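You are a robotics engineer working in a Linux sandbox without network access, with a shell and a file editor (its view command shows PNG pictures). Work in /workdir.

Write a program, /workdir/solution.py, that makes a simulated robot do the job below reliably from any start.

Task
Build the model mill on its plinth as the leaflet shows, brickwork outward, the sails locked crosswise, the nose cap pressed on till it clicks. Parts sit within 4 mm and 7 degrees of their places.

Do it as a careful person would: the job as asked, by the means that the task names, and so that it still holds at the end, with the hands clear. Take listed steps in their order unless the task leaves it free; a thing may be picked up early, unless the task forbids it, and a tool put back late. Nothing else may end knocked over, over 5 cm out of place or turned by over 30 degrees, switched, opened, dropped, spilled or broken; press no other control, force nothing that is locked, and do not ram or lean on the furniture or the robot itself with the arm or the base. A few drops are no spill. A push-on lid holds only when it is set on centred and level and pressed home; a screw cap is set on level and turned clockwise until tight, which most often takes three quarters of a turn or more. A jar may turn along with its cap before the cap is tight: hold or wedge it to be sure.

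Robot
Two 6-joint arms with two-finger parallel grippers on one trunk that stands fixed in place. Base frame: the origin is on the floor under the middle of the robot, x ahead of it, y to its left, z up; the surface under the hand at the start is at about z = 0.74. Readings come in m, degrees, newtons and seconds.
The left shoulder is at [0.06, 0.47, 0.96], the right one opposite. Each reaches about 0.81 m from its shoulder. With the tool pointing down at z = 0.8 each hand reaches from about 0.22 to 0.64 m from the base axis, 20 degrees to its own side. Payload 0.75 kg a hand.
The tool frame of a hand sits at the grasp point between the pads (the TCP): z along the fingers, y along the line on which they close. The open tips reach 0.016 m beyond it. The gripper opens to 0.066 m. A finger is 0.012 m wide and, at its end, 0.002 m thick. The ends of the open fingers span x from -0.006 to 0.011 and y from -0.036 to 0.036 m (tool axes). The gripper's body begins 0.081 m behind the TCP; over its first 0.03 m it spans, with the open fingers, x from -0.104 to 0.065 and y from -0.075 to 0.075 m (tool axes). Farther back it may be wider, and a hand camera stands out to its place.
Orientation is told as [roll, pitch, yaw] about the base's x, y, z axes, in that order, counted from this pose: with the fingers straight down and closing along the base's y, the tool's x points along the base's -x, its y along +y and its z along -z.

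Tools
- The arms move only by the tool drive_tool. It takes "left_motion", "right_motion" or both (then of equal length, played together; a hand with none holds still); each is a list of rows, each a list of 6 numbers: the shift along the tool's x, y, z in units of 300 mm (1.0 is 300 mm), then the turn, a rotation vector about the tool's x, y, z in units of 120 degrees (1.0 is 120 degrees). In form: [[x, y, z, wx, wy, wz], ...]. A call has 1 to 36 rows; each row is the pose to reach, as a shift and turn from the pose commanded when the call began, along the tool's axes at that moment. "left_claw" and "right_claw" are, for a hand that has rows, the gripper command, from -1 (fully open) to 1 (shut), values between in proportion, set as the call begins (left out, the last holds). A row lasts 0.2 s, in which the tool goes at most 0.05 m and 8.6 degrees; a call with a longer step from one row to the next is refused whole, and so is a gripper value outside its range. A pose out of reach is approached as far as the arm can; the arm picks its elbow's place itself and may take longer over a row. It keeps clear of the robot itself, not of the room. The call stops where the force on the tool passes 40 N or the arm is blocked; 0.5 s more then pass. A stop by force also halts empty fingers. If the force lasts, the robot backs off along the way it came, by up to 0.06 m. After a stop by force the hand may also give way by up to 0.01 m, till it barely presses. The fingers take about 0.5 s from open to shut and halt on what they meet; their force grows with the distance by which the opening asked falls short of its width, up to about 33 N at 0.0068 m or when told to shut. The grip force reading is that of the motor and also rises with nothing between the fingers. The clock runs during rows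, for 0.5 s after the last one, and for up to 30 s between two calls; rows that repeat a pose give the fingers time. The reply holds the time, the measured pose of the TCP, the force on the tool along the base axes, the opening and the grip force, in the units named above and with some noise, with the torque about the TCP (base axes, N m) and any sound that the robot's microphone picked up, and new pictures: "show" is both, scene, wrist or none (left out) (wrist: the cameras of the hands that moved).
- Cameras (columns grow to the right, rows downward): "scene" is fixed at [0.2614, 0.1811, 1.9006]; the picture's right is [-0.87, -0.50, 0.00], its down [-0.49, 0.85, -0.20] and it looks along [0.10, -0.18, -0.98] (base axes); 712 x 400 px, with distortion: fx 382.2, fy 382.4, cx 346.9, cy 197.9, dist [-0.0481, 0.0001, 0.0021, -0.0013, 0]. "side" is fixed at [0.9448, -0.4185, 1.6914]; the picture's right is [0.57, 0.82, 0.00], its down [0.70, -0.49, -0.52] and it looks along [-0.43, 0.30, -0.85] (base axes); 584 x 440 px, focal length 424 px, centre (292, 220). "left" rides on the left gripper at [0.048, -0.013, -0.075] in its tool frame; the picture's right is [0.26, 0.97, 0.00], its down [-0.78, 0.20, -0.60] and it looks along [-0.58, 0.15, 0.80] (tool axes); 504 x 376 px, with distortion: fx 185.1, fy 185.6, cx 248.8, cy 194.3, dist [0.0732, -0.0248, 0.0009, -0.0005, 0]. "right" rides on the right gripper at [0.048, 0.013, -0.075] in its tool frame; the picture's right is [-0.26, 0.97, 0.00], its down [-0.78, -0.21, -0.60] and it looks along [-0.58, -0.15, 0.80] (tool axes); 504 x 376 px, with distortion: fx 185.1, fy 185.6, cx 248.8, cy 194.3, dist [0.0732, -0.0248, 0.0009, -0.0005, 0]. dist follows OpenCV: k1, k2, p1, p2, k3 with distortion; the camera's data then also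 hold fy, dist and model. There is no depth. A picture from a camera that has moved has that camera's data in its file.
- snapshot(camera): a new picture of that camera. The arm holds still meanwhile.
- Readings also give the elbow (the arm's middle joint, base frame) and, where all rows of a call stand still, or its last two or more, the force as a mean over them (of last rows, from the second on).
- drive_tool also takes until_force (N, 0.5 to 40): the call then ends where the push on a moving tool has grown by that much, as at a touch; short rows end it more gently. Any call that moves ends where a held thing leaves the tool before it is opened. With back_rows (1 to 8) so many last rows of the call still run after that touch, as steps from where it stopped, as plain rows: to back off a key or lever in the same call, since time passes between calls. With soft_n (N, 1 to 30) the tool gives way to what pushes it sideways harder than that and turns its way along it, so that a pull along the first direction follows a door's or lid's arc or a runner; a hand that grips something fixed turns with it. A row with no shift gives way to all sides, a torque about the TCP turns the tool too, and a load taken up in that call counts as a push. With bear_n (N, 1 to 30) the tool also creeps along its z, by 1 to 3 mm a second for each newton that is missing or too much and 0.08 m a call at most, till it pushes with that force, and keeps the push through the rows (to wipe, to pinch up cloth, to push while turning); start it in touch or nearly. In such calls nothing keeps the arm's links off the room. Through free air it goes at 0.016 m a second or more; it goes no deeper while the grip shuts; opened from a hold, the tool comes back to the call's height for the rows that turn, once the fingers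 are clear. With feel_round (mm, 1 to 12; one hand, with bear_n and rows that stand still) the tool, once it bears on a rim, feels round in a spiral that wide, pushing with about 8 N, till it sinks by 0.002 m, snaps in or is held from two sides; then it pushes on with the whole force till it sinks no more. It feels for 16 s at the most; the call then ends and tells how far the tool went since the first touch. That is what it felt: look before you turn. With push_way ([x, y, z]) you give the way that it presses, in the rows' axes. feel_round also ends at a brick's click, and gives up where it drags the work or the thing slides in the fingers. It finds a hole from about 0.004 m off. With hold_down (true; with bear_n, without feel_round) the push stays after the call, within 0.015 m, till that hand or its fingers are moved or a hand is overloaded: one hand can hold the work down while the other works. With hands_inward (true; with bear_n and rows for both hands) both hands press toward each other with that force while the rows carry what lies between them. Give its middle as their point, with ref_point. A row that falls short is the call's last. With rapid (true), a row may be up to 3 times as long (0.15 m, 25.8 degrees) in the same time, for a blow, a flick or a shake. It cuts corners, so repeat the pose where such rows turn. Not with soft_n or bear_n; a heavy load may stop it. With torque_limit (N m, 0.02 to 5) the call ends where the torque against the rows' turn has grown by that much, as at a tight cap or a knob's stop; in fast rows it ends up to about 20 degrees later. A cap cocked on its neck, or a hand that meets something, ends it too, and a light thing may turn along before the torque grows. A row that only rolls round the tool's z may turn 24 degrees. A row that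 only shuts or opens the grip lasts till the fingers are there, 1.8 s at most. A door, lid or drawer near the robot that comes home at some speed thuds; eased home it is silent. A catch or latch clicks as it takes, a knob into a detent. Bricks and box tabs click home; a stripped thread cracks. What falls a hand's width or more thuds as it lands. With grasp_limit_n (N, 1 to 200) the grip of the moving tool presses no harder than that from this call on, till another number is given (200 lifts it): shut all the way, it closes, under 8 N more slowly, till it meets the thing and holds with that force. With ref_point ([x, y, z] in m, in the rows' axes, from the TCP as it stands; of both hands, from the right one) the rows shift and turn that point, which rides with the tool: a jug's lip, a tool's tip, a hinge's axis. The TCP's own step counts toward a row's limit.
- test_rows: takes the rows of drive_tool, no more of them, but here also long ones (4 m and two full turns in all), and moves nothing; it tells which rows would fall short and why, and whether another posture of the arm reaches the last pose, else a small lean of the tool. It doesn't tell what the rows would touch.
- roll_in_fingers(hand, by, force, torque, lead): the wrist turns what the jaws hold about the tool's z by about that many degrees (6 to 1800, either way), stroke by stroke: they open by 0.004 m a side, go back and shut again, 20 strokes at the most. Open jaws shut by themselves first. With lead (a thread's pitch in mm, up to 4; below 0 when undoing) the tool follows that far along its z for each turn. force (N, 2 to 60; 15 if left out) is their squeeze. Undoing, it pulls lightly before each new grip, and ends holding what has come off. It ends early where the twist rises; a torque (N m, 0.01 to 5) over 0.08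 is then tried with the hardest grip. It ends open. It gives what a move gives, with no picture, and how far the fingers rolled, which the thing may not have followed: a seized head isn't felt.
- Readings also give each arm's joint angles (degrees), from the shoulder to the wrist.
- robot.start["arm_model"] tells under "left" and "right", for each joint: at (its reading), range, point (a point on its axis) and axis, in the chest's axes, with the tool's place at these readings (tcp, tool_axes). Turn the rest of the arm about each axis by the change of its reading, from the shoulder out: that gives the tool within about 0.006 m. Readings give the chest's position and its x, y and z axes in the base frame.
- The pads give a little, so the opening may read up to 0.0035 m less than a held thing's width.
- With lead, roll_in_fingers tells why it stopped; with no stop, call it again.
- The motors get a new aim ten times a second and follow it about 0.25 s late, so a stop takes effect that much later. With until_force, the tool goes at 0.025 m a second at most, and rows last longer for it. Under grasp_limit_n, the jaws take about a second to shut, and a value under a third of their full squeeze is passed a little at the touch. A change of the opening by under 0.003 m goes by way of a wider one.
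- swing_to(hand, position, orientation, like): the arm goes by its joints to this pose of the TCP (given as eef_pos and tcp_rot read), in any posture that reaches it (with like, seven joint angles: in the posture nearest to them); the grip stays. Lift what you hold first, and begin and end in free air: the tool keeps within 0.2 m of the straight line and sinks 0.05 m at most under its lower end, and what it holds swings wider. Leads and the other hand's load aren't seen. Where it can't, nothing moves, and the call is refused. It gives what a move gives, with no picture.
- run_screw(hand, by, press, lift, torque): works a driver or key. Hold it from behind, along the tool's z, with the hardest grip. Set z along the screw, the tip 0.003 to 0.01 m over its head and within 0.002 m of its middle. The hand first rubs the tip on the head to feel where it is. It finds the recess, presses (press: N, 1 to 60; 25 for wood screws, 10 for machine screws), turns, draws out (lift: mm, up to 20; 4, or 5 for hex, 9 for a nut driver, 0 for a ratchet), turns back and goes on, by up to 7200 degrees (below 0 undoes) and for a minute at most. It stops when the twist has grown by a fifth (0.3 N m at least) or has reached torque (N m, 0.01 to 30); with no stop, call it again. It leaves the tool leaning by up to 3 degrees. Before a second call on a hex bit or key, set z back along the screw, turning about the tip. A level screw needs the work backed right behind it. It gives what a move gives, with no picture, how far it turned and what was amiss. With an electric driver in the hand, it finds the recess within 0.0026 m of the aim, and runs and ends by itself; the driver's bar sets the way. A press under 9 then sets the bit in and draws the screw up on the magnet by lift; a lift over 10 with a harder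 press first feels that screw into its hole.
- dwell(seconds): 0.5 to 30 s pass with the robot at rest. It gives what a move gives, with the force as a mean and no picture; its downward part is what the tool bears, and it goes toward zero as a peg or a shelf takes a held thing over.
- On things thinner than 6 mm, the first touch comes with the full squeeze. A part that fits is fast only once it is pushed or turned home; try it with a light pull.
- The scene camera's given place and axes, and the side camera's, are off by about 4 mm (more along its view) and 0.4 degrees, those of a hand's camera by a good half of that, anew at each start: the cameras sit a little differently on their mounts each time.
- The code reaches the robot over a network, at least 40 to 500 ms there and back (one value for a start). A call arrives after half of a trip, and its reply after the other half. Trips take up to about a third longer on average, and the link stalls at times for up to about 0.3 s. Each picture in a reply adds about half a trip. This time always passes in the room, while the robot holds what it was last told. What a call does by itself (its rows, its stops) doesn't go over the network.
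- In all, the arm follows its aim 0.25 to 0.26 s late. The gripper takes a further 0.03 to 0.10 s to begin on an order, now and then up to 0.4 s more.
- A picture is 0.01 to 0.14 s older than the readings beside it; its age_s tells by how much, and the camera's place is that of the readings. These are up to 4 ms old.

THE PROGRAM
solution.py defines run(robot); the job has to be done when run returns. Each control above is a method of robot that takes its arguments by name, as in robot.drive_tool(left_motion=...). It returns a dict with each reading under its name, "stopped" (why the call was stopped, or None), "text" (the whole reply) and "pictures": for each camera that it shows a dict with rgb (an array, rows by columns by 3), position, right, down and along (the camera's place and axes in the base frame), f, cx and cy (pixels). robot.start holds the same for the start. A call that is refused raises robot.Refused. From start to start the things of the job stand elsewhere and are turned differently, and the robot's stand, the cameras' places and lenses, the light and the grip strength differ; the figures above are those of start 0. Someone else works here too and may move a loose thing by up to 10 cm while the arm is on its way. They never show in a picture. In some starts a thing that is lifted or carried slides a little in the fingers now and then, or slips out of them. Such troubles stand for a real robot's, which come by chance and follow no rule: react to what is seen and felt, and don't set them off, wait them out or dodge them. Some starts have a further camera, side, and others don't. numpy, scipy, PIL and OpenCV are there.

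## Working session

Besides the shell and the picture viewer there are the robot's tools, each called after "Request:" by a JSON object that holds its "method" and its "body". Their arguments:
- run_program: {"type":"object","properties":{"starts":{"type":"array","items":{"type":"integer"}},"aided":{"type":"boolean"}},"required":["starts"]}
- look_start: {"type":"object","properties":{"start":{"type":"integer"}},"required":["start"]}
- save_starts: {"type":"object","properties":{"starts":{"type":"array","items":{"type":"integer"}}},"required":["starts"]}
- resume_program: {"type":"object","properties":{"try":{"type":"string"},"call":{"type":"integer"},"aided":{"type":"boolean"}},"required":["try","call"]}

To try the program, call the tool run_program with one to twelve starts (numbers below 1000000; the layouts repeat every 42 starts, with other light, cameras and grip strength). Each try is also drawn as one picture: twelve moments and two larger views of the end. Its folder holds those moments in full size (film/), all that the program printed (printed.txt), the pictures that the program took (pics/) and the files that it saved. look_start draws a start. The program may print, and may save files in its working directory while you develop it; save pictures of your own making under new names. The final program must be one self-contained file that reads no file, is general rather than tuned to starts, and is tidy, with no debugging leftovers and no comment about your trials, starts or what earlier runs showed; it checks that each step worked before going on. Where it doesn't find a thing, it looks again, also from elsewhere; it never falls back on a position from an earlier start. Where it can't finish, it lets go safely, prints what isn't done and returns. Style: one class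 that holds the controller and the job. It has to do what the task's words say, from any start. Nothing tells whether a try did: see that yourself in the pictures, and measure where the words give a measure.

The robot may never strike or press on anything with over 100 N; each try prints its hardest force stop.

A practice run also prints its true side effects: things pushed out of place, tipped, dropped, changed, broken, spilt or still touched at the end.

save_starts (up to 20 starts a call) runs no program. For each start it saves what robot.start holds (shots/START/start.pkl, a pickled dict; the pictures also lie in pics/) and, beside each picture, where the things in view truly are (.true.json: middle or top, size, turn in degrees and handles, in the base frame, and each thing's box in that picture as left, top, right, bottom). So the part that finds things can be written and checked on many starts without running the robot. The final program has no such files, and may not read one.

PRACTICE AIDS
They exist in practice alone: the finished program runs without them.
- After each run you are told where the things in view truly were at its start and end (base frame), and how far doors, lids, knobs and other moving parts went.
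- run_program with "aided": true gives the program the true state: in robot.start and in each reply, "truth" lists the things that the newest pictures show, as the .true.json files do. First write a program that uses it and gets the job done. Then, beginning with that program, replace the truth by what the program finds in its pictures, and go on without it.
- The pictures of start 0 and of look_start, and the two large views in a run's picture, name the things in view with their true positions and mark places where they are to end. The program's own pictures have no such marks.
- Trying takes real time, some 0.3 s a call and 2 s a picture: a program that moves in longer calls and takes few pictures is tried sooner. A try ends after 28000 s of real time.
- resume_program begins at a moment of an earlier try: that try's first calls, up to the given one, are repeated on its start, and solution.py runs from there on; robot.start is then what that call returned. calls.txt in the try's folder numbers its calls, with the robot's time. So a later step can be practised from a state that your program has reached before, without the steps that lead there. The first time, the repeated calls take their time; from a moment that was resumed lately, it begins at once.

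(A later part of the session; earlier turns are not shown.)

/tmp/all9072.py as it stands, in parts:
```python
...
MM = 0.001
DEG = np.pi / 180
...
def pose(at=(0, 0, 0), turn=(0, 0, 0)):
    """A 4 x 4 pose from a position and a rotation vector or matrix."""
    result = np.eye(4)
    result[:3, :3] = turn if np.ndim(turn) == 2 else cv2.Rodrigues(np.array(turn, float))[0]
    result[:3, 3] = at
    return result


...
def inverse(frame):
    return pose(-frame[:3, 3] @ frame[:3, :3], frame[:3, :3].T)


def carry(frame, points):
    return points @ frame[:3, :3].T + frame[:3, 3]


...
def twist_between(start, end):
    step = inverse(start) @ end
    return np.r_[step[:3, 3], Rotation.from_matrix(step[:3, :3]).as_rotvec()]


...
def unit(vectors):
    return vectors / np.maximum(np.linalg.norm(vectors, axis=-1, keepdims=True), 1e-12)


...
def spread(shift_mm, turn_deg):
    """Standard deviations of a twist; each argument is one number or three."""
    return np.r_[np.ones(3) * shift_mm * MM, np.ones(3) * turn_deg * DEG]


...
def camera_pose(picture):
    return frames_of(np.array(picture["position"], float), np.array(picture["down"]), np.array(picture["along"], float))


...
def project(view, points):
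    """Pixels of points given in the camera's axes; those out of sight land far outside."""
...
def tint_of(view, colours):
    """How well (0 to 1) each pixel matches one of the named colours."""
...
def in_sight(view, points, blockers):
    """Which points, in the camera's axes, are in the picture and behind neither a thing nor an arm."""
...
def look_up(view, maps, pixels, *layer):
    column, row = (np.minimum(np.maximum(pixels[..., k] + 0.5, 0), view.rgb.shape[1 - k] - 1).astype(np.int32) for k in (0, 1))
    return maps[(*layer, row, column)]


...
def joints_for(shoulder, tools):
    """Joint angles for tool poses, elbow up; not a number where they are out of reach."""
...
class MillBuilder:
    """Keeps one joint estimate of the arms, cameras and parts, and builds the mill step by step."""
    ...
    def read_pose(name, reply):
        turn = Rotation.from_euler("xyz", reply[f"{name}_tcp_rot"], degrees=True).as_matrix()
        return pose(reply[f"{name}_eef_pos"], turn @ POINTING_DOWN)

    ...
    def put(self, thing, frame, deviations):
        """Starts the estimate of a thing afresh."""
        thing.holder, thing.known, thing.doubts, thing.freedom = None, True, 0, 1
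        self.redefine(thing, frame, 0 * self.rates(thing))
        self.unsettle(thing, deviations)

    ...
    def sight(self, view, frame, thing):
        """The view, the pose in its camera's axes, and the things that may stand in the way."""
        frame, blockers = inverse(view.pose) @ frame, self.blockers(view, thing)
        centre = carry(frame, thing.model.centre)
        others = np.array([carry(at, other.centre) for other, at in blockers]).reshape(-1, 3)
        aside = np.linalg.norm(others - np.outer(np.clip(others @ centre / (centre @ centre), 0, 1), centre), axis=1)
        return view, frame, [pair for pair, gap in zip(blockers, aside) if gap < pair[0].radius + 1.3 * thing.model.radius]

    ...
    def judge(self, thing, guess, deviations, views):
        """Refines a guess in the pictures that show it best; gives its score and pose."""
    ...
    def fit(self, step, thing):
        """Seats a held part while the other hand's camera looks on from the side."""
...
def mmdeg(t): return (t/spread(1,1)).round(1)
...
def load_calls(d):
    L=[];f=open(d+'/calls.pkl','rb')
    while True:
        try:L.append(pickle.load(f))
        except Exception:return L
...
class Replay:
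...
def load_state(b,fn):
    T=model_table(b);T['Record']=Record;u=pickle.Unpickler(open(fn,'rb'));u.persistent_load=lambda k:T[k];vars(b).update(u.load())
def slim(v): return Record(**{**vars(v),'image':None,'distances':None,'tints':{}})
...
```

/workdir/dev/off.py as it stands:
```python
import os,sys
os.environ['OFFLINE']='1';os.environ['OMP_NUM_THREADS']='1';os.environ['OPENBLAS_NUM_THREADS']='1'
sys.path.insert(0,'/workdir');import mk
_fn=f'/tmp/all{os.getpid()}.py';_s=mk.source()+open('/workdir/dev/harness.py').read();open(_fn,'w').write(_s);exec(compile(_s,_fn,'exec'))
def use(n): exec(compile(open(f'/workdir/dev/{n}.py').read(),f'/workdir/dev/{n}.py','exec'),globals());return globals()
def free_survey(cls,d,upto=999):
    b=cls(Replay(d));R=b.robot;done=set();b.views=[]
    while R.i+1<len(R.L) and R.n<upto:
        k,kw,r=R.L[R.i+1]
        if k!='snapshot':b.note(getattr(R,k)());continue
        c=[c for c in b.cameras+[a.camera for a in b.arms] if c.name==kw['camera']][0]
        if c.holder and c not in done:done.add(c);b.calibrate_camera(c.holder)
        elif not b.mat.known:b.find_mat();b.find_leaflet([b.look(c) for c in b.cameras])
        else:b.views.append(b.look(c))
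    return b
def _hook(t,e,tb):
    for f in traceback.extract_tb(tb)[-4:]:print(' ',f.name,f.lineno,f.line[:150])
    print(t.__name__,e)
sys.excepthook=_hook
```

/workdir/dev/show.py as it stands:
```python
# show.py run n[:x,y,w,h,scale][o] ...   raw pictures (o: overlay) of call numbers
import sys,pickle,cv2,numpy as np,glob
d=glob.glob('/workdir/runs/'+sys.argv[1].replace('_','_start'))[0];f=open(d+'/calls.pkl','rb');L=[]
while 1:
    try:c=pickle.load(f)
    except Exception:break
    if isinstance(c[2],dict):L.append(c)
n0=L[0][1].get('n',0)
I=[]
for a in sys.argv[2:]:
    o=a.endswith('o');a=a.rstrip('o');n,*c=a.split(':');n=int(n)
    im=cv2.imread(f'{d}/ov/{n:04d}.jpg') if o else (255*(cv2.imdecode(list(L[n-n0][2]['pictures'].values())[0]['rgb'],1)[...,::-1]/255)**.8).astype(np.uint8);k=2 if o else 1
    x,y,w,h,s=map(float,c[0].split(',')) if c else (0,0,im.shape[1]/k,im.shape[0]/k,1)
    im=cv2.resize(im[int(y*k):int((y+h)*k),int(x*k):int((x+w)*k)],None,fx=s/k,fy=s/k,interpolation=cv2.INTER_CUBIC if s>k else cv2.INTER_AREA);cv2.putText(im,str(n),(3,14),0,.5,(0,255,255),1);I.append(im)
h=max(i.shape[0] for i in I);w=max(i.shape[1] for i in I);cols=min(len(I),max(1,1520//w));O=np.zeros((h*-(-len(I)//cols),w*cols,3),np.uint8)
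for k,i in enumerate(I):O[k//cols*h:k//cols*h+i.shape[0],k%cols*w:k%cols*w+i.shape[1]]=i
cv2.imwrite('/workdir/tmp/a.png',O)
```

```bash
cd /workdir/dev && python3 - <<'E'
from off import *
L=[c for c in load_calls('/workdir/runs/021_start66') if isinstance(c[2],dict)]
sh=np.array([.06,-.47,.96])
lens=inverse(MillBuilder.read_pose('right',L[0][2]))@camera_pose(L[0][2]['pictures']['right'])
for n in range(425,433):
    r=L[n][2]
    if 'right_tcp_rot' in r:
        p=MillBuilder.read_pose('right',r);print(n,joints_for(sh,p)/DEG,r['right_joint angles'],r['chest position'])
    if 'right' in r['pictures']:
        q=camera_pose(r['pictures']['right'])@inverse(lens);print(n,'   pic',joints_for(sh,q)/DEG,mmdeg(twist_between(p,q)))
print(L[429][2]['text'])
import glob
for d in sorted(glob.glob('/workdir/runs/021_start*')):
    if not os.path.isdir(d):continue
    L=[c for c in load_calls(d) if isinstance(c[2],dict) and 'left_tcp_rot' in c[2]]
    o=''
    for h,s in(('left',1),('right',-1)):
        J=np.array([r[h+'_joint angles'] for _,_,r in L])[:,[0,1,3,4,5,6]];Q=np.array([joints_for(np.array([.06,.47*s,.96]),MillBuilder.read_pose(h,r)) for _,_,r in L])/DEG
        m=J[:,2]<35
        o+=f" {h} min elbow {J[:,2].min()} max sh {J[:,1].max()} n {m.sum()} {np.nanmean((Q-J)[m][:,1:3],0) if m.any() else ''}"
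    print(d[-2:],o)
E
```

```text
425 [ 19.69  48.71  73.18  11.65 103.12  18.01] [19.7, 48.7, 0.0, 73.1, 11.7, 103.2, 18.0] [0.0001, -0.0, 0.9602]
426    pic [ 19.63  48.7   73.04  11.74 103.25  18.03] [ 0.2  0.  -0.8 -0.1  0.   0. ]
427 [ 19.67  48.65  73.17  11.71 103.06  18.03] [19.7, 48.7, 0.0, 73.1, 11.7, 103.2, 18.0] [0.0001, -0.0, 0.9602]
428 [ 57.94  55.38  28.25 -36.61  80.81 -93.88] [57.9, 55.4, 0.0, 28.2, -36.6, 80.8, -94.0] [0.0001, -0.0, 0.9602]
429 [  64.12   69.09   19.13  -44.52   77.9  -113.48] [64.1, 68.8, 0.0, 19.7, -44.6, 77.6, -113.3] [0.0001, -0.0, 0.9602]
430 [  64.11   68.9    19.53  -44.51   77.65 -113.34] [64.1, 69.1, 0.0, 19.2, -44.6, 77.8, -113.4] [0.0001, -0.0, 0.9602]
432    pic [64.04   nan   nan   nan   nan   nan] [ 1.8 -0.6  0.9 -0.2  0.2 -0.1]
time: 681.7
left_eef_pos: [0.2863, 0.3631, 1.0309]
left_tcp_rot: [-10.0, -0.7, 60.8]
left_wrist_force: [-0.2, -0.6, 0.4]
left_torque: [0.0, -0.02, 0.0]
left_finger_gap: 0.0661
left_finger_force: 0.0
left_joint angles: [25.3, -27.1, 0.0, 122.2, 0.0, 74.9, 85.9]
left_elbow: [-0.0147, 0.507, 1.2538]
right_eef_pos: [0.4659, 0.0528, 0.8829]
right_tcp_rot: [9.4, 45.6, -174.2]
right_wrist_force: [-5.0, -9.3, 1.4]
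right_torque: [0.04, -0.08, 0.02]
right_finger_gap: 0.003
right_finger_force: 32.8
right_joint angles: [64.1, 68.8, 0.0, 19.7, -44.6, 77.6, -113.3]
right_elbow: [0.1926, -0.1987, 1.0146]
right joints allow a turn about the tool's z of: [280.0, -60.0]
chest position: [0.0001, -0.0, 0.9602]
chest axes: [[1.0, 0.0, 0.0], [0.0, 1.0, 0.0], [0.0, 0.0, 1.0]]
43  left min elbow 43.3 max sh 63.4 n 0  right min elbow 40.7 max sh 60.9 n 0 
45  left min elbow 33.0 max sh 62.0 n 12 [-0.04  0.1 ] right min elbow 29.7 max sh 66.0 n 17 [ 0.03 -0.04]
48  left min elbow 36.6 max sh 63.4 n 0  right min elbow 40.9 max sh 64.8 n 0 
49  left min elbow 29.1 max sh 67.5 n 38 [-0.02  0.03] right min elbow 12.0 max sh 70.2 n 28 [ 0.   -0.03]
53  left min elbow 32.3 max sh 62.8 n 9 [ 0.01 -0.01] right min elbow 31.8 max sh 65.4 n 16 [-0.01  0.02]
55  left min elbow 21.0 max sh 67.3 n 30 [ 0.01 -0.02] right min elbow 33.6 max sh 69.9 n 19 [ 0.02 -0.01]
56  left min elbow 32.5 max sh 66.1 n 4 [ 0.01 -0.03] right min elbow 34.7 max sh 63.1 n 1 [-0.14  0.16]
61  left min elbow 38.7 max sh 61.3 n 0  right min elbow 28.4 max sh 64.3 n 8 [ 0.04 -0.1 ]
63  left min elbow 39.1 max sh 63.4 n 0  right min elbow 34.9 max sh 61.4 n 1 [-0.06  0.01]
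66  left min elbow 36.6 max sh 63.5 n 0  right min elbow 19.2 max sh 69.1 n 3 [ 0.02 -0.06]
74  left min elbow 26.7 max sh 66.2 n 28 [-0.03  0.07] right min elbow 32.0 max sh 68.8 n 18 [ 0.04 -0.07]
77  left min elbow 38.7 max sh 64.3 n 0  right min elbow 40.0 max sh 64.4 n 0 
```

```bash
cd /workdir/dev && cat > /workdir/tmp/errs2.py <<'E'
import sys;sys.path.insert(0,'/workdir/dev')
from off import *
import glob
b=None
for d in sorted(glob.glob('/workdir/runs/%s_start*'%sys.argv[1])):
    if not os.path.isdir(d):continue
    if b is None:b=MillBuilder(Replay(d))
    F=sorted(glob.glob(d+'/state*.pkl'))
    for f in (F[0],F[len(F)//2],F[-1]):
        load_state(b,f)
        print(d[-2:],f[-8:-4],*[f"{a.name[0]} off {(a.offsets.value/DEG).round(1)} flex {(a.flex.value/DEG).round(1)[1:5]} base {mmdeg(twist_between(pose(a.shoulder),a.base.value))[:3].round(0)}" for a in b.arms])
E
python3 /workdir/tmp/errs2.py 021 | sed -E 's/ +/ /g; s/\[ /[/g'
```

```text
43 0073 l off [0.9 0.1 0.4 -5.7 -0.6 -2.1] flex [0. -0. -0.1 0. ] base [0. 4. 1.] r off [0.4 0.2 -0.2 -3.1 0.8 0.1] flex [0. -0. -0. 0.1] base [-2. 2. 1.]
43 0556 l off [0.9 0.3 0.2 -5.6 -0.6 -2.3] flex [-0. -0. -0.1 -0. ] base [-1. 4. 1.] r off [0.5 0.5 -0.4 -3.2 0.8 0.1] flex [-0. 0. 0.1 0.1] base [-2. 2. 1.]
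43 1145 l off [0.9 0.2 0.3 -5.5 -0.6 -2.3] flex [-0. -0. -0.1 -0.1] base [-1. 4. 1.] r off [0.5 0.3 -0.3 -3.2 0.9 0.2] flex [-0. -0. 0. 0.1] base [-2. 2. 0.]
45 0069 l off [0.9 0. 0.1 -3.3 -0.9 0.6] flex [0. -0. -0.2 -0.1] base [-8. 5. 1.] r off [0.1 -0. -0.1 0.4 0.2 -3.2] flex [0. -0. 0. 0.1] base [1. 3. 2.]
45 0548 l off [0.8 -0.1 0. -3.3 -0.9 0.4] flex [0. 0. -0.2 -0.1] base [-8. 5. -0.] r off [0.2 -0.2 0.2 0.6 0.1 -3.2] flex [0. -0.1 0. 0.1] base [3. 1. 1.]
45 1337 l off [0.9 -0.1 0.1 -3.2 -0.9 0.3] flex [0. 0. -0.1 -0.2] base [-8. 4. -0.] r off [0.1 -0.2 0.1 0.6 -0. -3.3] flex [0. -0.1 0. 0.1] base [2. 2. 1.]
48 0069 l off [0. 0.2 0.1 -1.9 0.6 2.7] flex [0. 0. 0. -0.1] base [20. -1. 1.] r off [-0.7 0.6 -0.2 2.3 0.5 -2.4] flex [-0. -0.1 -0.1 0.3] base [12. -8. 2.]
48 0535 l off [0.1 0.2 0.1 -1.7 0.7 2.8] flex [0. -0. -0. 0.1] base [20. -2. 1.] r off [-0.6 0.7 -0.5 2.2 0.9 -2.1] flex [-0. -0. 0.1 0.1] base [12. -8. 1.]
48 1082 l off [0.1 0.2 0.1 -1.8 0.6 2.7] flex [0. -0. -0.1 -0. ] base [20. -2. 1.] r off [-0.6 0.5 -0.5 2.3 0.6 -2.1] flex [-0. -0. 0.1 0. ] base [12. -7. 1.]
49 0070 l off [0.1 -0.1 0.5 -0.3 -0. 1.1] flex [-0. 0.1 0.5 -0.1] base [10. -15. 2.] r off [-0.7 -0.1 0. 4. 2. -4.5] flex [0. 0. 0.1 0.1] base [12. -19. 3.]
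49 0605 l off [0. -0.4 0.6 -0.5 0. 1.2] flex [0. 0. -0. -0.1] base [9. -15. 3.] r off [-0.7 0.1 0.2 4.1 1.9 -4.8] flex [0. -0. 0.1 0.3] base [14. -21. 3.]
49 1012 l off [0. -0.4 0.5 -0.4 0. 1.1] flex [0. 0. -0. -0.1] base [8. -15. 3.] r off [-0.6 0.1 0.2 4. 1.8 -4.9] flex [0. -0. 0.1 0.2] base [12. -20. 3.]
53 0070 l off [1.3 -0.2 0.2 -7.3 1.6 1.1] flex [0. -0. -0.2 -0.2] base [2. -1. 0.] r off [0.1 0.3 -0.1 -0.6 0.7 -0.5] flex [-0. -0. 0. -0.] base [-2. -8. 2.]
53 0567 l off [1.3 -0.1 0.1 -7. 1.7 1.2] flex [0. -0.1 -0.1 -0.1] base [0. -2. -0.] r off [0.1 0.4 -0.1 -0.7 0.7 -0.2] flex [-0. -0.1 -0.1 -0. ] base [-2. -8. 1.]
53 0958 l off [1.3 -0.1 0.2 -7.1 1.7 1.2] flex [0. -0.1 -0.1 -0.1] base [-2. -4. 0.] r off [0.1 0.3 -0.1 -0.6 0.5 -0.2] flex [-0. -0. -0. 0.] base [1. -10. -1.]
55 0069 l off [0.2 -0.2 0.2 -1.8 -1.3 1.2] flex [0. -0. -0.1 0.2] base [-7. 6. 1.] r off [-0.5 0.4 -0.1 1.5 2. -3.5] flex [-0. -0. -0.1 0.3] base [-1. 1. 4.]
55 0687 l off [0.2 -0.2 0.2 -1.7 -1.3 1.1] flex [0. -0. -0.1 -0.1] base [-7. 6. 0.] r off [-0.5 0.4 -0. 1.5 2.1 -3.2] flex [-0. 0. 0.1 0.1] base [1. 1. 2.]
55 1231 l off [0.1 -0.2 0.2 -1.7 -1.3 0.9] flex [0. 0. -0.1 -0.1] base [-7. 6. -0.] r off [-0.4 0.3 0. 1.6 2.3 -2.9] flex [-0. -0. 0.1 0.1] base [-0. 2. 1.]
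56 0070 l off [-0.5 -0.4 0.1 0.8 0.3 1.7] flex [0. 0. 0.1 -0.2] base [-2. -2. 1.] r off [0.2 0.5 -0.2 -3.4 2.3 1.1] flex [-0. -0.1 0.2 0.1] base [-7. 2. 3.]
56 0451 l off [-0.5 -0.1 0.2 0.9 0.3 1.8] flex [0. -0. -0.2 -0.1] base [-3. -2. 0.] r off [0.3 0.2 -0.2 -3.5 2.4 1.5] flex [-0. 0. 0.1 -0.1] base [-6. 1. 1.]
56 0844 l off [-0.5 -0.1 0.2 0.8 0.3 1.6] flex [0. -0. -0.2 -0.1] base [-2. -0. 0.] r off [0.2 0.5 -0.5 -3.5 2.4 1.4] flex [-0. 0. 0.1 -0.1] base [-8. 2. 0.]
61 0071 l off [-0. -0.2 -0.1 1.2 -1.9 -1.5] flex [0. -0. -0.1 -0.2] base [-9. 2. 1.] r off [-0.3 0.3 0.4 2.1 -2.2 0.4] flex [0. -0.1 0. -0.2] base [-6. -0. 2.]
61 0775 l off [-0. 0. -0.3 1.3 -1.7 -1.5] flex [-0. -0. -0. -0.1] base [-10. 1. 2.] r off [-0.2 0.6 0.2 2. -2.2 0.6] flex [0. -0. 0.1 0.1] base [-6. 0. 1.]
61 1353 l off [-0. -0. -0.3 1.3 -1.8 -1.5] flex [-0. 0. -0.1 -0.1] base [-11. 1. 1.] r off [-0.2 0.7 0.1 2.1 -2.1 0.8] flex [0. -0. 0.1 -0. ] base [-5. -1. 1.]
63 0069 l off [0. -0.2 -0.3 -0.5 2. 1.6] flex [0. 0. -0.2 0. ] base [1. -4. 0.] r off [0.4 0.5 -0.2 -3.5 0.5 -1.7] flex [-0. 0. -0.2 -0. ] base [-8. -2. 2.]
63 0629 l off [-0. -0.1 -0.1 -0.5 2. 1.6] flex [0. -0. -0.1 -0.1] base [0. -4. 0.] r off [0.5 0.4 -0.2 -3.6 0.5 -1.4] flex [-0. 0. -0. -0.1] base [-8. -2. 2.]
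63 1036 l off [0.1 -0.1 -0.2 -0.6 1.9 1.6] flex [0. -0. -0.1 -0.1] base [1. -4. 0.] r off [0.5 0.4 -0.3 -3.4 0.6 -1.7] flex [-0. 0. -0. -0.2] base [-8. -2. 2.]
66 0070 l off [0.1 -0.2 -0.1 -0.4 -0.7 2.3] flex [-0. 0. 0.1 -0.1] base [3. 4. 1.] r off [-0.5 0.7 -0.7 1.7 -1.1 -1.7] flex [-0. -0.2 0.2 -0. ] base [-4. 2. 2.]
66 0278 l off [0.1 -0.1 -0.3 -0.4 -0.4 2.2] flex [-0. 0. 0. -0.1] base [3. 3. 2.] r off [-0.4 0.7 -0.8 1.5 -1.1 -1.5] flex [-0. -0.1 0.1 -0.1] base [-5. 1. 2.]
66 0426 l off [0. -0.1 -0.3 -0.5 -0.5 2.3] flex [-0. -0. -0.1 -0. ] base [2. 3. 2.] r off [-0.4 0.7 -0.9 1.8 -1.1 -1.3] flex [-0. -0.1 0.2 -0. ] base [-2. 1. 2.]
74 0069 l off [0.5 -0.1 0.3 -1.2 -1.3 2.2] flex [-0. 0. 0. -0.] base [-8. -7. 2.] r off [-0.2 -0. -0.2 2.3 -0.5 0.9] flex [0. 0. -0.1 -0.1] base [-0. -9. 1.]
74 0627 l off [0.5 -0.2 0.4 -1.1 -1.2 2.2] flex [-0. -0. -0.1 -0. ] base [-8. -8. 1.] r off [-0.2 0.1 0. 2.5 -0.6 0.7] flex [-0. -0.1 -0. 0. ] base [2. -10. 2.]
74 1055 l off [0.5 -0.3 0.4 -1.2 -1.2 2.1] flex [0. -0. -0.1 -0. ] base [-7. -6. 1.] r off [-0.1 -0. 0.3 2.5 -0.5 0.6] flex [-0. -0.1 -0. 0. ] base [2. -9. 1.]
77 0069 l off [0.1 -0.3 0.4 -1. -2.7 -3.1] flex [0. -0.1 0. 0. ] base [-4. 11. 0.] r off [0.6 0.4 0.1 -3.5 0. 0.5] flex [-0. -0.1 -0.1 0.1] base [3. 11. 3.]
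77 0725 l off [-0. 0.1 0. -0.7 -2.6 -3.3] flex [-0. 0. -0. -0.] base [-4. 10. 2.] r off [0.5 0.3 0.1 -3.6 0.1 0.7] flex [-0. -0. -0. -0.] base [4. 11. 2.]
77 1162 l off [0. 0.1 0.1 -0.8 -2.6 -3.3] flex [-0. 0. -0. 0.] base [-4. 11. 2.] r off [0.6 0.2 0. -3.6 0.1 0.9] flex [-0. 0. 0. -0.] base [3. 11. 1.]
```

```bash
cd /workdir/dev && cat > /workdir/tmp/rp.py <<'E'
import sys;sys.path.insert(0,'/workdir/dev')
from off import *
G=use('devcls');Dev=G['Dev']
d='/workdir/runs/021_start49'
class D(Dev):
    def follow(s,arm,postures,*a):
        print('follow',np.array(postures)[-1]/DEG,'bias',arm.bias/DEG,'err',arm.error/DEG,'play',mmdeg(arm.play.value));super().follow(arm,postures,*a)
        print('   got',arm.joints/DEG)
    def study(s,v,*f,**k):return MillBuilder.study(s,v,*f,**k)
b=D(Replay(d));b.robot=Replay(d,95);load_state(b,d+'/state0095.pkl')
t=b.arms[0].load
b.fit(b.steps[0],t)
E
python3 /workdir/tmp/rp.py 2>&1 | sed -E 's/ +/ /g' | tail -42
```

```text
 got [ -30.71 64.32 31.86 -41.81 64.3 -109.32]
follow [ -30.67 64.11 31.94 -42.09 64.25 -109.19] bias [ 0.01 -0.08 -0.08 0.02 0.05 -0. ] err [ 0.06 -0.29 0.83 -0.49 -0.01 1.19] play [-0. 0.1 0. -0. 0. -0. ]
 got [ -30.69 64.29 32.25 -42.13 63.95 -108.88]
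follow [ -30.67 64.11 31.93 -42.1 64.25 -109.19] bias [ 0.01 -0.12 -0.14 0.02 0.11 -0.07] err [ 0.06 -0.29 0.83 -0.49 -0.01 1.19] play [-0. 0. 0. -0. 0. -0.]
 got [ -30.69 64.12 32.6 -42.09 63.55 -109.07]
follow [ -30.52 64.05 32.97 -43.14 63.53 -108.44] bias [ 0.02 -0.12 -0.27 0.02 0.25 -0.09] err [ 0.06 -0.3 0.83 -0.49 0. 1.18] play [-0. 0.1 -0. -0.1 0. -0. ]
 got [ -30.6 63.94 32.66 -43.06 63.52 -108.42]
follow [ -30.52 64.05 32.97 -43.15 63.53 -108.44] bias [ 0.04 -0.1 -0.21 0. 0.25 -0.09] err [ 0.06 -0.3 0.83 -0.49 0. 1.18] play [-0. 0.1 -0. -0. 0. -0. ]
 got [ -30.6 64. 32.78 -42.98 63.93 -108.77]
follow [ -30.52 64.05 32.97 -43.15 63.53 -108.44] bias [ 0.05 -0.09 -0.17 -0.03 0.18 -0.03] err [ 0.06 -0.3 0.83 -0.49 0. 1.18] play [-0. 0.1 -0. -0. 0. -0. ]
 got [ -30.58 64.03 33.36 -43.14 63.7 -108.25]
follow [ -30.52 64.05 32.97 -43.15 63.53 -108.44] bias [ 0.06 -0.09 -0.25 -0.04 0.14 -0.07] err [ 0.06 -0.3 0.83 -0.49 0.01 1.18] play [-0. 0.1 -0. -0. 0. -0. ]
 got [ -30.56 64.1 32.27 -43.08 63.63 -108.87]
[119 t251 c3] lined [-1.4 -1.6 53.3 -0.2 0.2 0.1]
follow [ -30.5 64.22 33.97 -43.57 62.71 -107.51] bias [ 0.07 -0.1 -0.11 -0.05 0.13 0.02] err [ 0.06 -0.3 0.83 -0.49 0. 1.18] play [-0. 0.1 -0. -0. 0. -0. ]
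 got [ -30.44 63.56 33.41 -43.44 62.96 -107.63]
[121 t258 c3] saw [-0.4 -2.7 52.6 -1.0 0.7 -0.2] v0.8 [-0.4 -2.5 53.5] base [-0.1 0.4 -0.0 0.1 -0.1 0.0]
follow [ -30.67 63.39 33.84 -42.44 62.97 -108.94] bias [ 0.07 -0.1 -0.11 -0.05 0.13 0.02] err [ 0.06 -0.31 0.84 -0.5 0.01 1.18] play [-0. 0.1 -0. -0. 0. -0. ]
 got [ -30.51 63.47 33.67 -42.66 63.12 -108.85]
follow [ -30.67 63.39 33.83 -42.44 62.98 -108.94] bias [ 0.04 -0.11 -0.08 -0.01 0.1 0. ] err [ 0.06 -0.31 0.84 -0.5 0.01 1.18] play [-0. 0. -0. -0. 0. -0.]
 got [ -30.61 63.36 33.84 -42.26 62.91 -109.07]
follow [ -30.67 63.39 33.83 -42.44 62.98 -108.94] bias [ 0.03 -0.11 -0.08 -0.04 0.11 0.03] err [ 0.06 -0.31 0.84 -0.51 0.01 1.18] play [-0. 0. -0. -0. 0. -0.]
 got [ -30.66 63.52 33.48 -42.45 62.8 -109.07]
follow [ -30.67 63.4 33.82 -42.45 62.99 -108.94] bias [ 0.03 -0.13 -0.01 -0.04 0.15 0.05] err [ 0.06 -0.31 0.84 -0.51 0.01 1.18] play [-0. 0. -0. -0. 0. -0.]
 got [ -30.68 63.43 33.26 -42.39 63.44 -109.08]
[127 t266 c4] lined [-0.4 -0.1 52.3 -0.1 0.1 0.1]
follow [ -30.65 63.51 34.95 -42.89 62.1 -107.97] bias [ 0.03 -0.14 0.1 -0.06 0.06 0.08] err [ 0.06 -0.31 0.84 -0.5 0.01 1.18] play [-0. 0. -0. -0. 0. -0.]
 got [ -30.69 63.49 34.69 -42.64 62.28 -108.01]
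[130 t273 c4] saw [-1.8 0.4 45.5 -0.3 4.3 0.2] v1 [0.6 0.3 43.7] base [0.2 0.5 -0.1 0.1 -0.1 0.1]
follow [ -30.67 64.1 34.31 -42.87 62.13 -108.04] bias [ 0.03 -0.14 0.1 -0.06 0.06 0.08] err [ 0.06 -0.3 0.84 -0.51 0. 1.19] play [-0.1 0. 0. -0. 0. -0. ]
 got [ -30.66 63.61 34.74 -43.04 62.11 -107.77]
[133 t277 c5] saw [-2.7 0.0 44.5 -0.5 4.5 0.1] v0 [-0.0 0.2 43.0] base [0.2 0.5 -0.1 0.1 -0.1 0.2]
follow [ -30.68 63.36 33.41 -42.32 63.41 -109.19] bias [ 0.03 -0.14 0.1 -0.06 0.06 0.08] err [ 0.06 -0.31 0.84 -0.5 0.01 1.18] play [-0.1 0. -0.1 -0. 0. -0. ]
 got [ -30.65 63.14 32.87 -42.3 64.01 -109.22]
follow [ -30.68 63.36 33.42 -42.33 63.41 -109.18] bias [ 0.03 -0.1 0.21 -0.06 -0.06 0.09] err [ 0.06 -0.31 0.84 -0.5 0.01 1.18] play [-0.1 0. -0.1 -0. 0. -0. ]
 got [ -30.65 63.31 33.95 -42.51 63.16 -108.88]
follow [-31. nan nan nan nan nan] bias [ 0.02 -0.09 0.1 -0.02 -0.01 0.03] err [ 0.06 -0.31 0.84 -0.51 0.01 1.18] play [ 0.1 0.1 -0.1 -0. 0. -0. ]
 settle 1297 self.glide(arm, goal)
 glide 1288 self.follow(arm, self.postures(arm, np.array([nudged(arm.tool, twist * (k + 1) / count) for k in range(count)])))
 follow 7 print('follow',np.array(postures)[-1]/DEG,'bias',arm.bias/DEG,'err',arm.error/DEG,'play',mmdeg(arm.play.value));super().follow(arm,postures,*a)
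 follow 1279 raise Trouble(f"the {arm.name} arm does not reach that far")
Trouble the left arm does not reach that far
```

```bash
cd /workdir && python3 dev/show.py 021_77 207 210 213 328 355 213o
```

```text
(no output)
```

View /workdir/tmp/a.png

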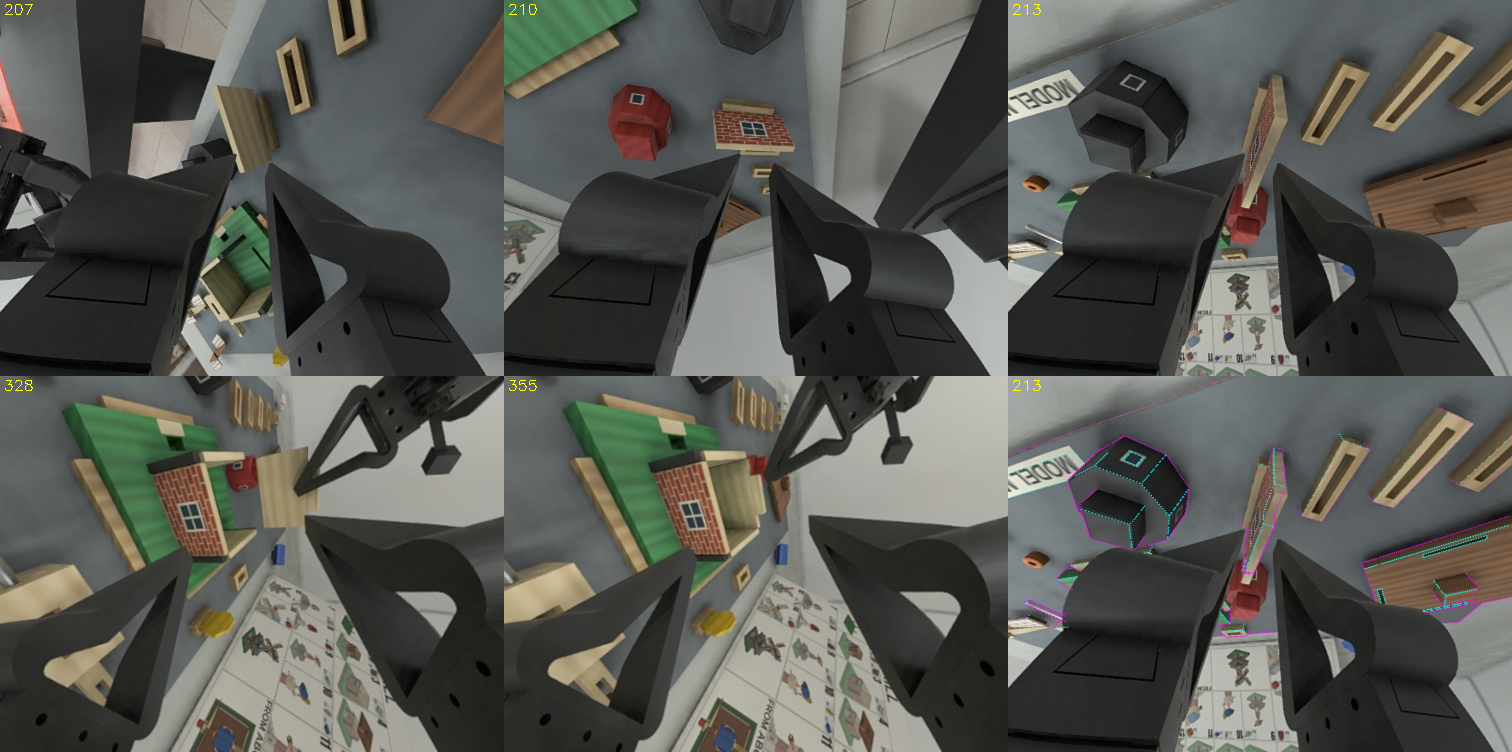

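```bash
cd /workdir/dev && cat > /workdir/tmp/walls.py <<'E'
import sys;sys.path.insert(0,'/workdir/dev')
from off import *
for r in sys.argv[1:]:
    d='/workdir/runs/'+r.replace('_','_start')
    import glob
    f=sorted(glob.glob(d+'/state*.pkl'))[0];n=int(f[-8:-4])
    b=free_survey(MillBuilder,d,n);views=b.views
    pickle.dump([ (slim(v).rgb) for v in views][:0],open('/dev/null','wb'))
    print('==',r)
    W=b.parts[:4]
    for k,t in enumerate(W): b.put(t,b.mat.value@t.holders[2*k],spread(1,1))
    for k,t in enumerate(W):
        o=[]
        for h in (0,1):
            sights=[b.sight(v,b.mat.value@t.holders[2*k+h],t) for v in views]
            vals=[]
            for points,normal,colours in W[0].model.patches+W[2].model.patches[2:]:
                found=[];fw=[]
                for view,frame,bl in sights:
                    spots=carry(frame,points*MM);seen=in_sight(view,spots,bl)&(unit(spots)@frame[:3,:3]@normal<-.25)
                    x=list(look_up(view,tint_of(view,colours),project(view,spots[seen]))/255);found+=x
                    if view.camera.holder:fw+=x
                vals.append(f'{np.mean(found) if found else -1:.2f}/{len(found)}({np.mean(fw) if fw else -1:.2f}/{len(fw)})')
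            P=t.model.patches;t.model.patches=();s=b.judge(t,b.mat.value@t.holders[2*k+h],spread(1.5,1.5),views)[0];t.model.patches=P
            o.append(f'{s:.2f} '+' '.join(vals))
        print(k,' | '.join(o).replace('0.','.'))
E
(python3 /workdir/tmp/walls.py 021_49 021_43 021_45 021_48 021_53 021_55 > /workdir/tmp/w1.txt 2>&1 &  python3 /workdir/tmp/walls.py 021_77 021_56 021_61 021_63 021_66 021_74 > /workdir/tmp/w2.txt 2>&1; wait); cat /workdir/tmp/w1.txt /workdir/tmp/w2.txt
```

```text
== 021_49
0 .78 .99/13(.99/9) .99/4(.99/4) .59/10(.34/6) .16/10(.27/6) | .73 .51/4(.51/4) .01/13(.00/9) .00/4(.00/4) .00/4(.00/4)
1 .87 .90/7(1.00/3) .82/8(.82/8) .59/10(.59/6) .00/10(.01/6) | .79 .41/8(.41/8) .14/7(.00/3) .39/7(.39/7) .00/7(.00/7)
2 .87 1.00/10(1.00/7) .89/7(.89/7) .01/12(.00/8) .90/12(.97/8) | .89 .30/7(.30/7) .01/10(.01/7) .49/8(.49/8) .00/8(.00/8)
3 .84 1.00/14(1.00/7) 1.00/4(1.00/4) .55/16(.60/8) .02/16(.03/8) | .76 .09/4(.09/4) .01/14(.00/7) .04/4(.04/4) .00/4(.00/4)
== 021_43
0 .63 1.00/10(1.00/6) .99/6(.99/6) .34/12(.47/8) .03/12(.05/8) | .59 .20/6(.20/6) .13/10(.11/6) .16/6(.16/6) .00/6(.00/6)
1 .66 1.00/10(1.00/7) 1.00/8(1.00/8) .36/11(.56/7) .01/11(.02/7) | .63 .23/8(.23/8) .01/10(.01/7) .22/8(.22/8) .00/8(.00/8)
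2 .44 1.00/10(1.00/7) 1.00/6(1.00/6) .00/10(.00/6) .70/10(.71/6) | .40 .49/6(.49/6) .01/10(.01/7) .00/4(.00/4) .00/4(.00/4)
3 .49 .95/13(.93/10) .63/4(.63/4) .60/10(.69/6) .01/10(.02/6) | .46 .00/4(.00/4) .02/13(.00/10) .94/4(.94/4) .00/4(.00/4)
== 021_45
0 .82 1.00/15(1.00/7) .97/7(.97/7) .23/12(.22/4) .01/12(.04/4) | .74 .73/7(.73/7) .01/15(.00/7) .00/8(.00/8) .00/8(.00/8)
1 .87 .91/11(1.00/3) .98/6(.98/6) .51/14(.95/6) .00/14(.00/6) | .87 .52/6(.52/6) .18/11(.00/3) .00/7(.00/7) .00/7(.00/7)
2 .81 .92/13(1.00/5) .99/6(.99/6) .06/16(.00/8) .81/16(1.00/8) | .83 .46/6(.46/6) .13/13(.00/5) .00/4(.00/4) .00/4(.00/4)
3 .82 .93/19(1.00/11) 1.00/4(1.00/4) .45/20(.51/12) .00/20(.01/12) | .74 .15/4(.15/4) .13/19(.01/11) .00/4(.00/4) .00/4(.00/4)
== 021_48
0 .75 1.00/15(1.00/7) .99/8(.99/8) .60/14(.32/6) .07/14(.17/6) | .69 .31/8(.31/8) .05/15(.00/7) .00/8(.00/8) .00/8(.00/8)
1 .84 .96/13(1.00/5) 1.00/7(1.00/7) .61/14(.75/6) .01/14(.01/6) | .80 .18/7(.18/7) .08/13(.00/5) .05/7(.05/7) .00/7(.00/7)
2 .71 1.00/10(1.00/4) .66/6(.66/6) .00/14(.00/6) .91/14(1.00/6) | .74 .09/6(.09/6) .00/10(.00/4) 1.00/5(1.00/5) .00/5(.00/5)
3 .57 .95/15(1.00/9) .07/4(.07/4) .59/16(.61/8) .00/16(.00/8) | .50 .00/4(.00/4) .00/15(.00/9) .99/4(.99/4) .00/4(.00/4)
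== 021_53
0 .78 1.00/18(1.00/10) 1.00/4(1.00/4) .48/16(.76/8) .00/16(.00/8) | .80 .17/4(.17/4) .04/18(.05/10) .01/6(.01/6) .00/6(.00/6)
1 .83 1.00/15(1.00/7) 1.00/3(1.00/3) .51/14(.98/6) .00/14(.00/6) | .83 .13/3(.13/3) .02/15(.04/7) -1.00/0(-1.00/0) -1.00/0(-1.00/0)
2 .73 .99/19(.99/11) 1.00/3(1.00/3) .00/18(.00/10) .75/18(1.00/10) | .74 .14/3(.14/3) .07/19(.10/11) .04/4(.04/4) .00/4(.00/4)
3 .68 .95/18(.90/10) .82/4(.82/4) .39/14(.58/6) .01/14(.01/6) | .59 .00/4(.00/4) .15/18(.25/10) .10/4(.10/4) .00/4(.00/4)
== 021_55
0 .79 .93/13(1.00/9) 1.00/4(1.00/4) .22/8(.03/4) .08/8(.15/4) | .72 .20/4(.20/4) .00/13(.00/9) .00/4(.00/4) .00/4(.00/4)
1 .81 .83/7(1.00/3) .93/6(.93/6) .35/8(.61/4) .01/8(.02/4) | .80 .27/6(.27/6) .00/7(.00/3) .38/8(.38/8) .00/8(.00/8)
2 .82 .89/8(1.00/4) .87/6(.87/6) .00/12(.00/8) .99/12(1.00/8) | .82 .34/6(.34/6) .02/8(.00/4) .00/4(.00/4) .00/4(.00/4)
3 .78 .83/11(1.00/7) 1.00/4(1.00/4) .58/12(.81/8) .00/12(.00/8) | .71 .26/4(.26/4) .00/11(.00/7) .00/4(.00/4) .00/4(.00/4)
== 021_77
0 .74 1.00/10(1.00/10) .95/8(.95/8) .06/5(.06/5) .24/5(.24/5) | .69 .02/8(.02/8) .00/10(.00/10) .03/8(.03/8) .00/8(.00/8)
1 .80 .95/7(1.00/3) .81/5(.81/5) .44/10(.65/6) .00/10(.01/6) | .82 .02/5(.02/5) .24/7(.00/3) .58/7(.58/7) .00/7(.00/7)
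2 .81 .99/8(1.00/4) .80/6(.80/6) .00/8(.00/4) .88/8(1.00/4) | .80 .07/6(.07/6) .15/8(.00/4) .94/4(.94/4) .00/4(.00/4)
3 .56 1.00/13(1.00/9) .18/4(.18/4) .55/14(.51/10) .03/14(.04/10) | .52 .00/4(.00/4) .06/13(.00/9) 1.00/4(1.00/4) .00/4(.00/4)
== 021_56
0 .83 1.00/14(1.00/10) 1.00/6(1.00/2) .19/12(.08/8) .07/12(.11/8) | .84 .30/6(.35/2) .00/14(.00/10) .00/8(.00/4) .00/8(.00/4)
1 .81 1.00/12(1.00/8) .99/10(.98/6) .52/10(.80/6) .00/10(.00/6) | .81 .25/10(.30/6) .00/12(.00/8) .36/9(.64/5) .00/9(.00/5)
2 .76 1.00/16(1.00/12) .98/12(.98/8) .00/12(.00/8) .94/12(.93/8) | .78 .29/12(.27/8) .00/16(.00/12) .02/12(.02/8) .00/12(.00/8)
3 .81 1.00/14(1.00/10) 1.00/10(1.00/6) .32/12(.36/8) .02/12(.03/8) | .83 .05/10(.05/6) .00/14(.00/10) .15/12(.16/8) .00/12(.00/8)
== 021_61
0 .77 1.00/13(1.00/9) .94/6(.94/6) .14/12(.02/8) .26/12(.39/8) | .71 .22/6(.22/6) .01/13(.00/9) .01/8(.01/8) .00/8(.00/8)
1 .84 1.00/12(1.00/8) 1.00/8(1.00/8) .59/13(.76/9) .01/13(.01/9) | .83 .19/8(.19/8) .00/12(.00/8) .04/8(.04/8) .00/8(.00/8)
2 .59 .99/11(.99/7) 1.00/6(1.00/6) .00/8(.00/4) .92/8(1.00/4) | .53 .18/6(.18/6) .00/11(.00/7) .03/4(.03/4) .00/4(.00/4)
3 .65 1.00/13(1.00/9) .85/4(.85/4) .54/8(.99/4) .00/8(.00/4) | .65 .00/4(.00/4) .00/13(.00/9) .15/4(.15/4) .00/4(.00/4)
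== 021_63
0 .78 1.00/18(1.00/10) -1.00/0(-1.00/0) .52/18(.65/10) .01/18(.01/10) | .80 -1.00/0(-1.00/0) .01/18(.01/10) -1.00/0(-1.00/0) -1.00/0(-1.00/0)
1 .87 1.00/16(1.00/8) 1.00/8(1.00/8) .46/14(.88/6) .00/14(.00/6) | .81 .44/8(.44/8) .01/16(.00/8) .00/8(.00/8) .00/8(.00/8)
2 .84 1.00/18(1.00/10) -1.00/0(-1.00/0) .00/16(.00/8) 1.00/16(1.00/8) | .85 -1.00/0(-1.00/0) .02/18(.01/10) -1.00/0(-1.00/0) -1.00/0(-1.00/0)
3 .85 .94/16(1.00/10) 1.00/3(1.00/3) .47/16(.67/8) .00/16(.00/8) | .86 .14/3(.14/3) .03/16(.05/10) .02/4(.02/4) .00/4(.00/4)
== 021_66
0 .78 .99/18(1.00/10) 1.00/5(1.00/5) .60/17(.62/9) .04/17(.07/9) | .70 .34/5(.34/5) .03/18(.03/10) .00/4(.00/4) .00/4(.00/4)
1 .79 1.00/14(1.00/6) 1.00/8(1.00/8) .51/17(.79/9) .00/17(.00/9) | .71 .31/8(.31/8) .00/14(.00/6) .03/8(.03/8) .00/8(.00/8)
2 .76 .96/19(.94/11) -1.00/0(-1.00/0) .00/16(.00/8) .94/16(1.00/8) | .78 -1.00/0(-1.00/0) .05/19(.09/11) -1.00/0(-1.00/0) -1.00/0(-1.00/0)
3 .81 .98/16(1.00/8) 1.00/3(1.00/3) .40/14(.53/6) .01/14(.02/6) | .81 .13/3(.13/3) .00/16(.00/8) .01/4(.01/4) .00/4(.00/4)
== 021_74
0 .80 1.00/9(1.00/9) 1.00/4(1.00/4) .11/5(.11/5) .12/5(.12/5) | .75 .35/4(.35/4) .01/9(.01/9) .00/4(.00/4) .00/4(.00/4)
1 .82 1.00/3(1.00/3) .92/7(.92/7) .54/6(.54/6) .00/6(.00/6) | .82 .26/7(.26/7) .01/3(.01/3) .36/9(.36/9) .00/9(.00/9)
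2 .72 1.00/6(1.00/6) .74/7(.74/7) .00/8(.00/8) .94/8(.94/8) | .72 .01/7(.01/7) .01/6(.01/6) .76/6(.76/6) .00/6(.00/6)
3 .56 1.00/7(1.00/7) .21/4(.21/4) .61/8(.61/8) .05/8(.05/8) | .52 .00/4(.00/4) .01/7(.01/7) .94/4(.94/4) .00/4(.00/4)
```

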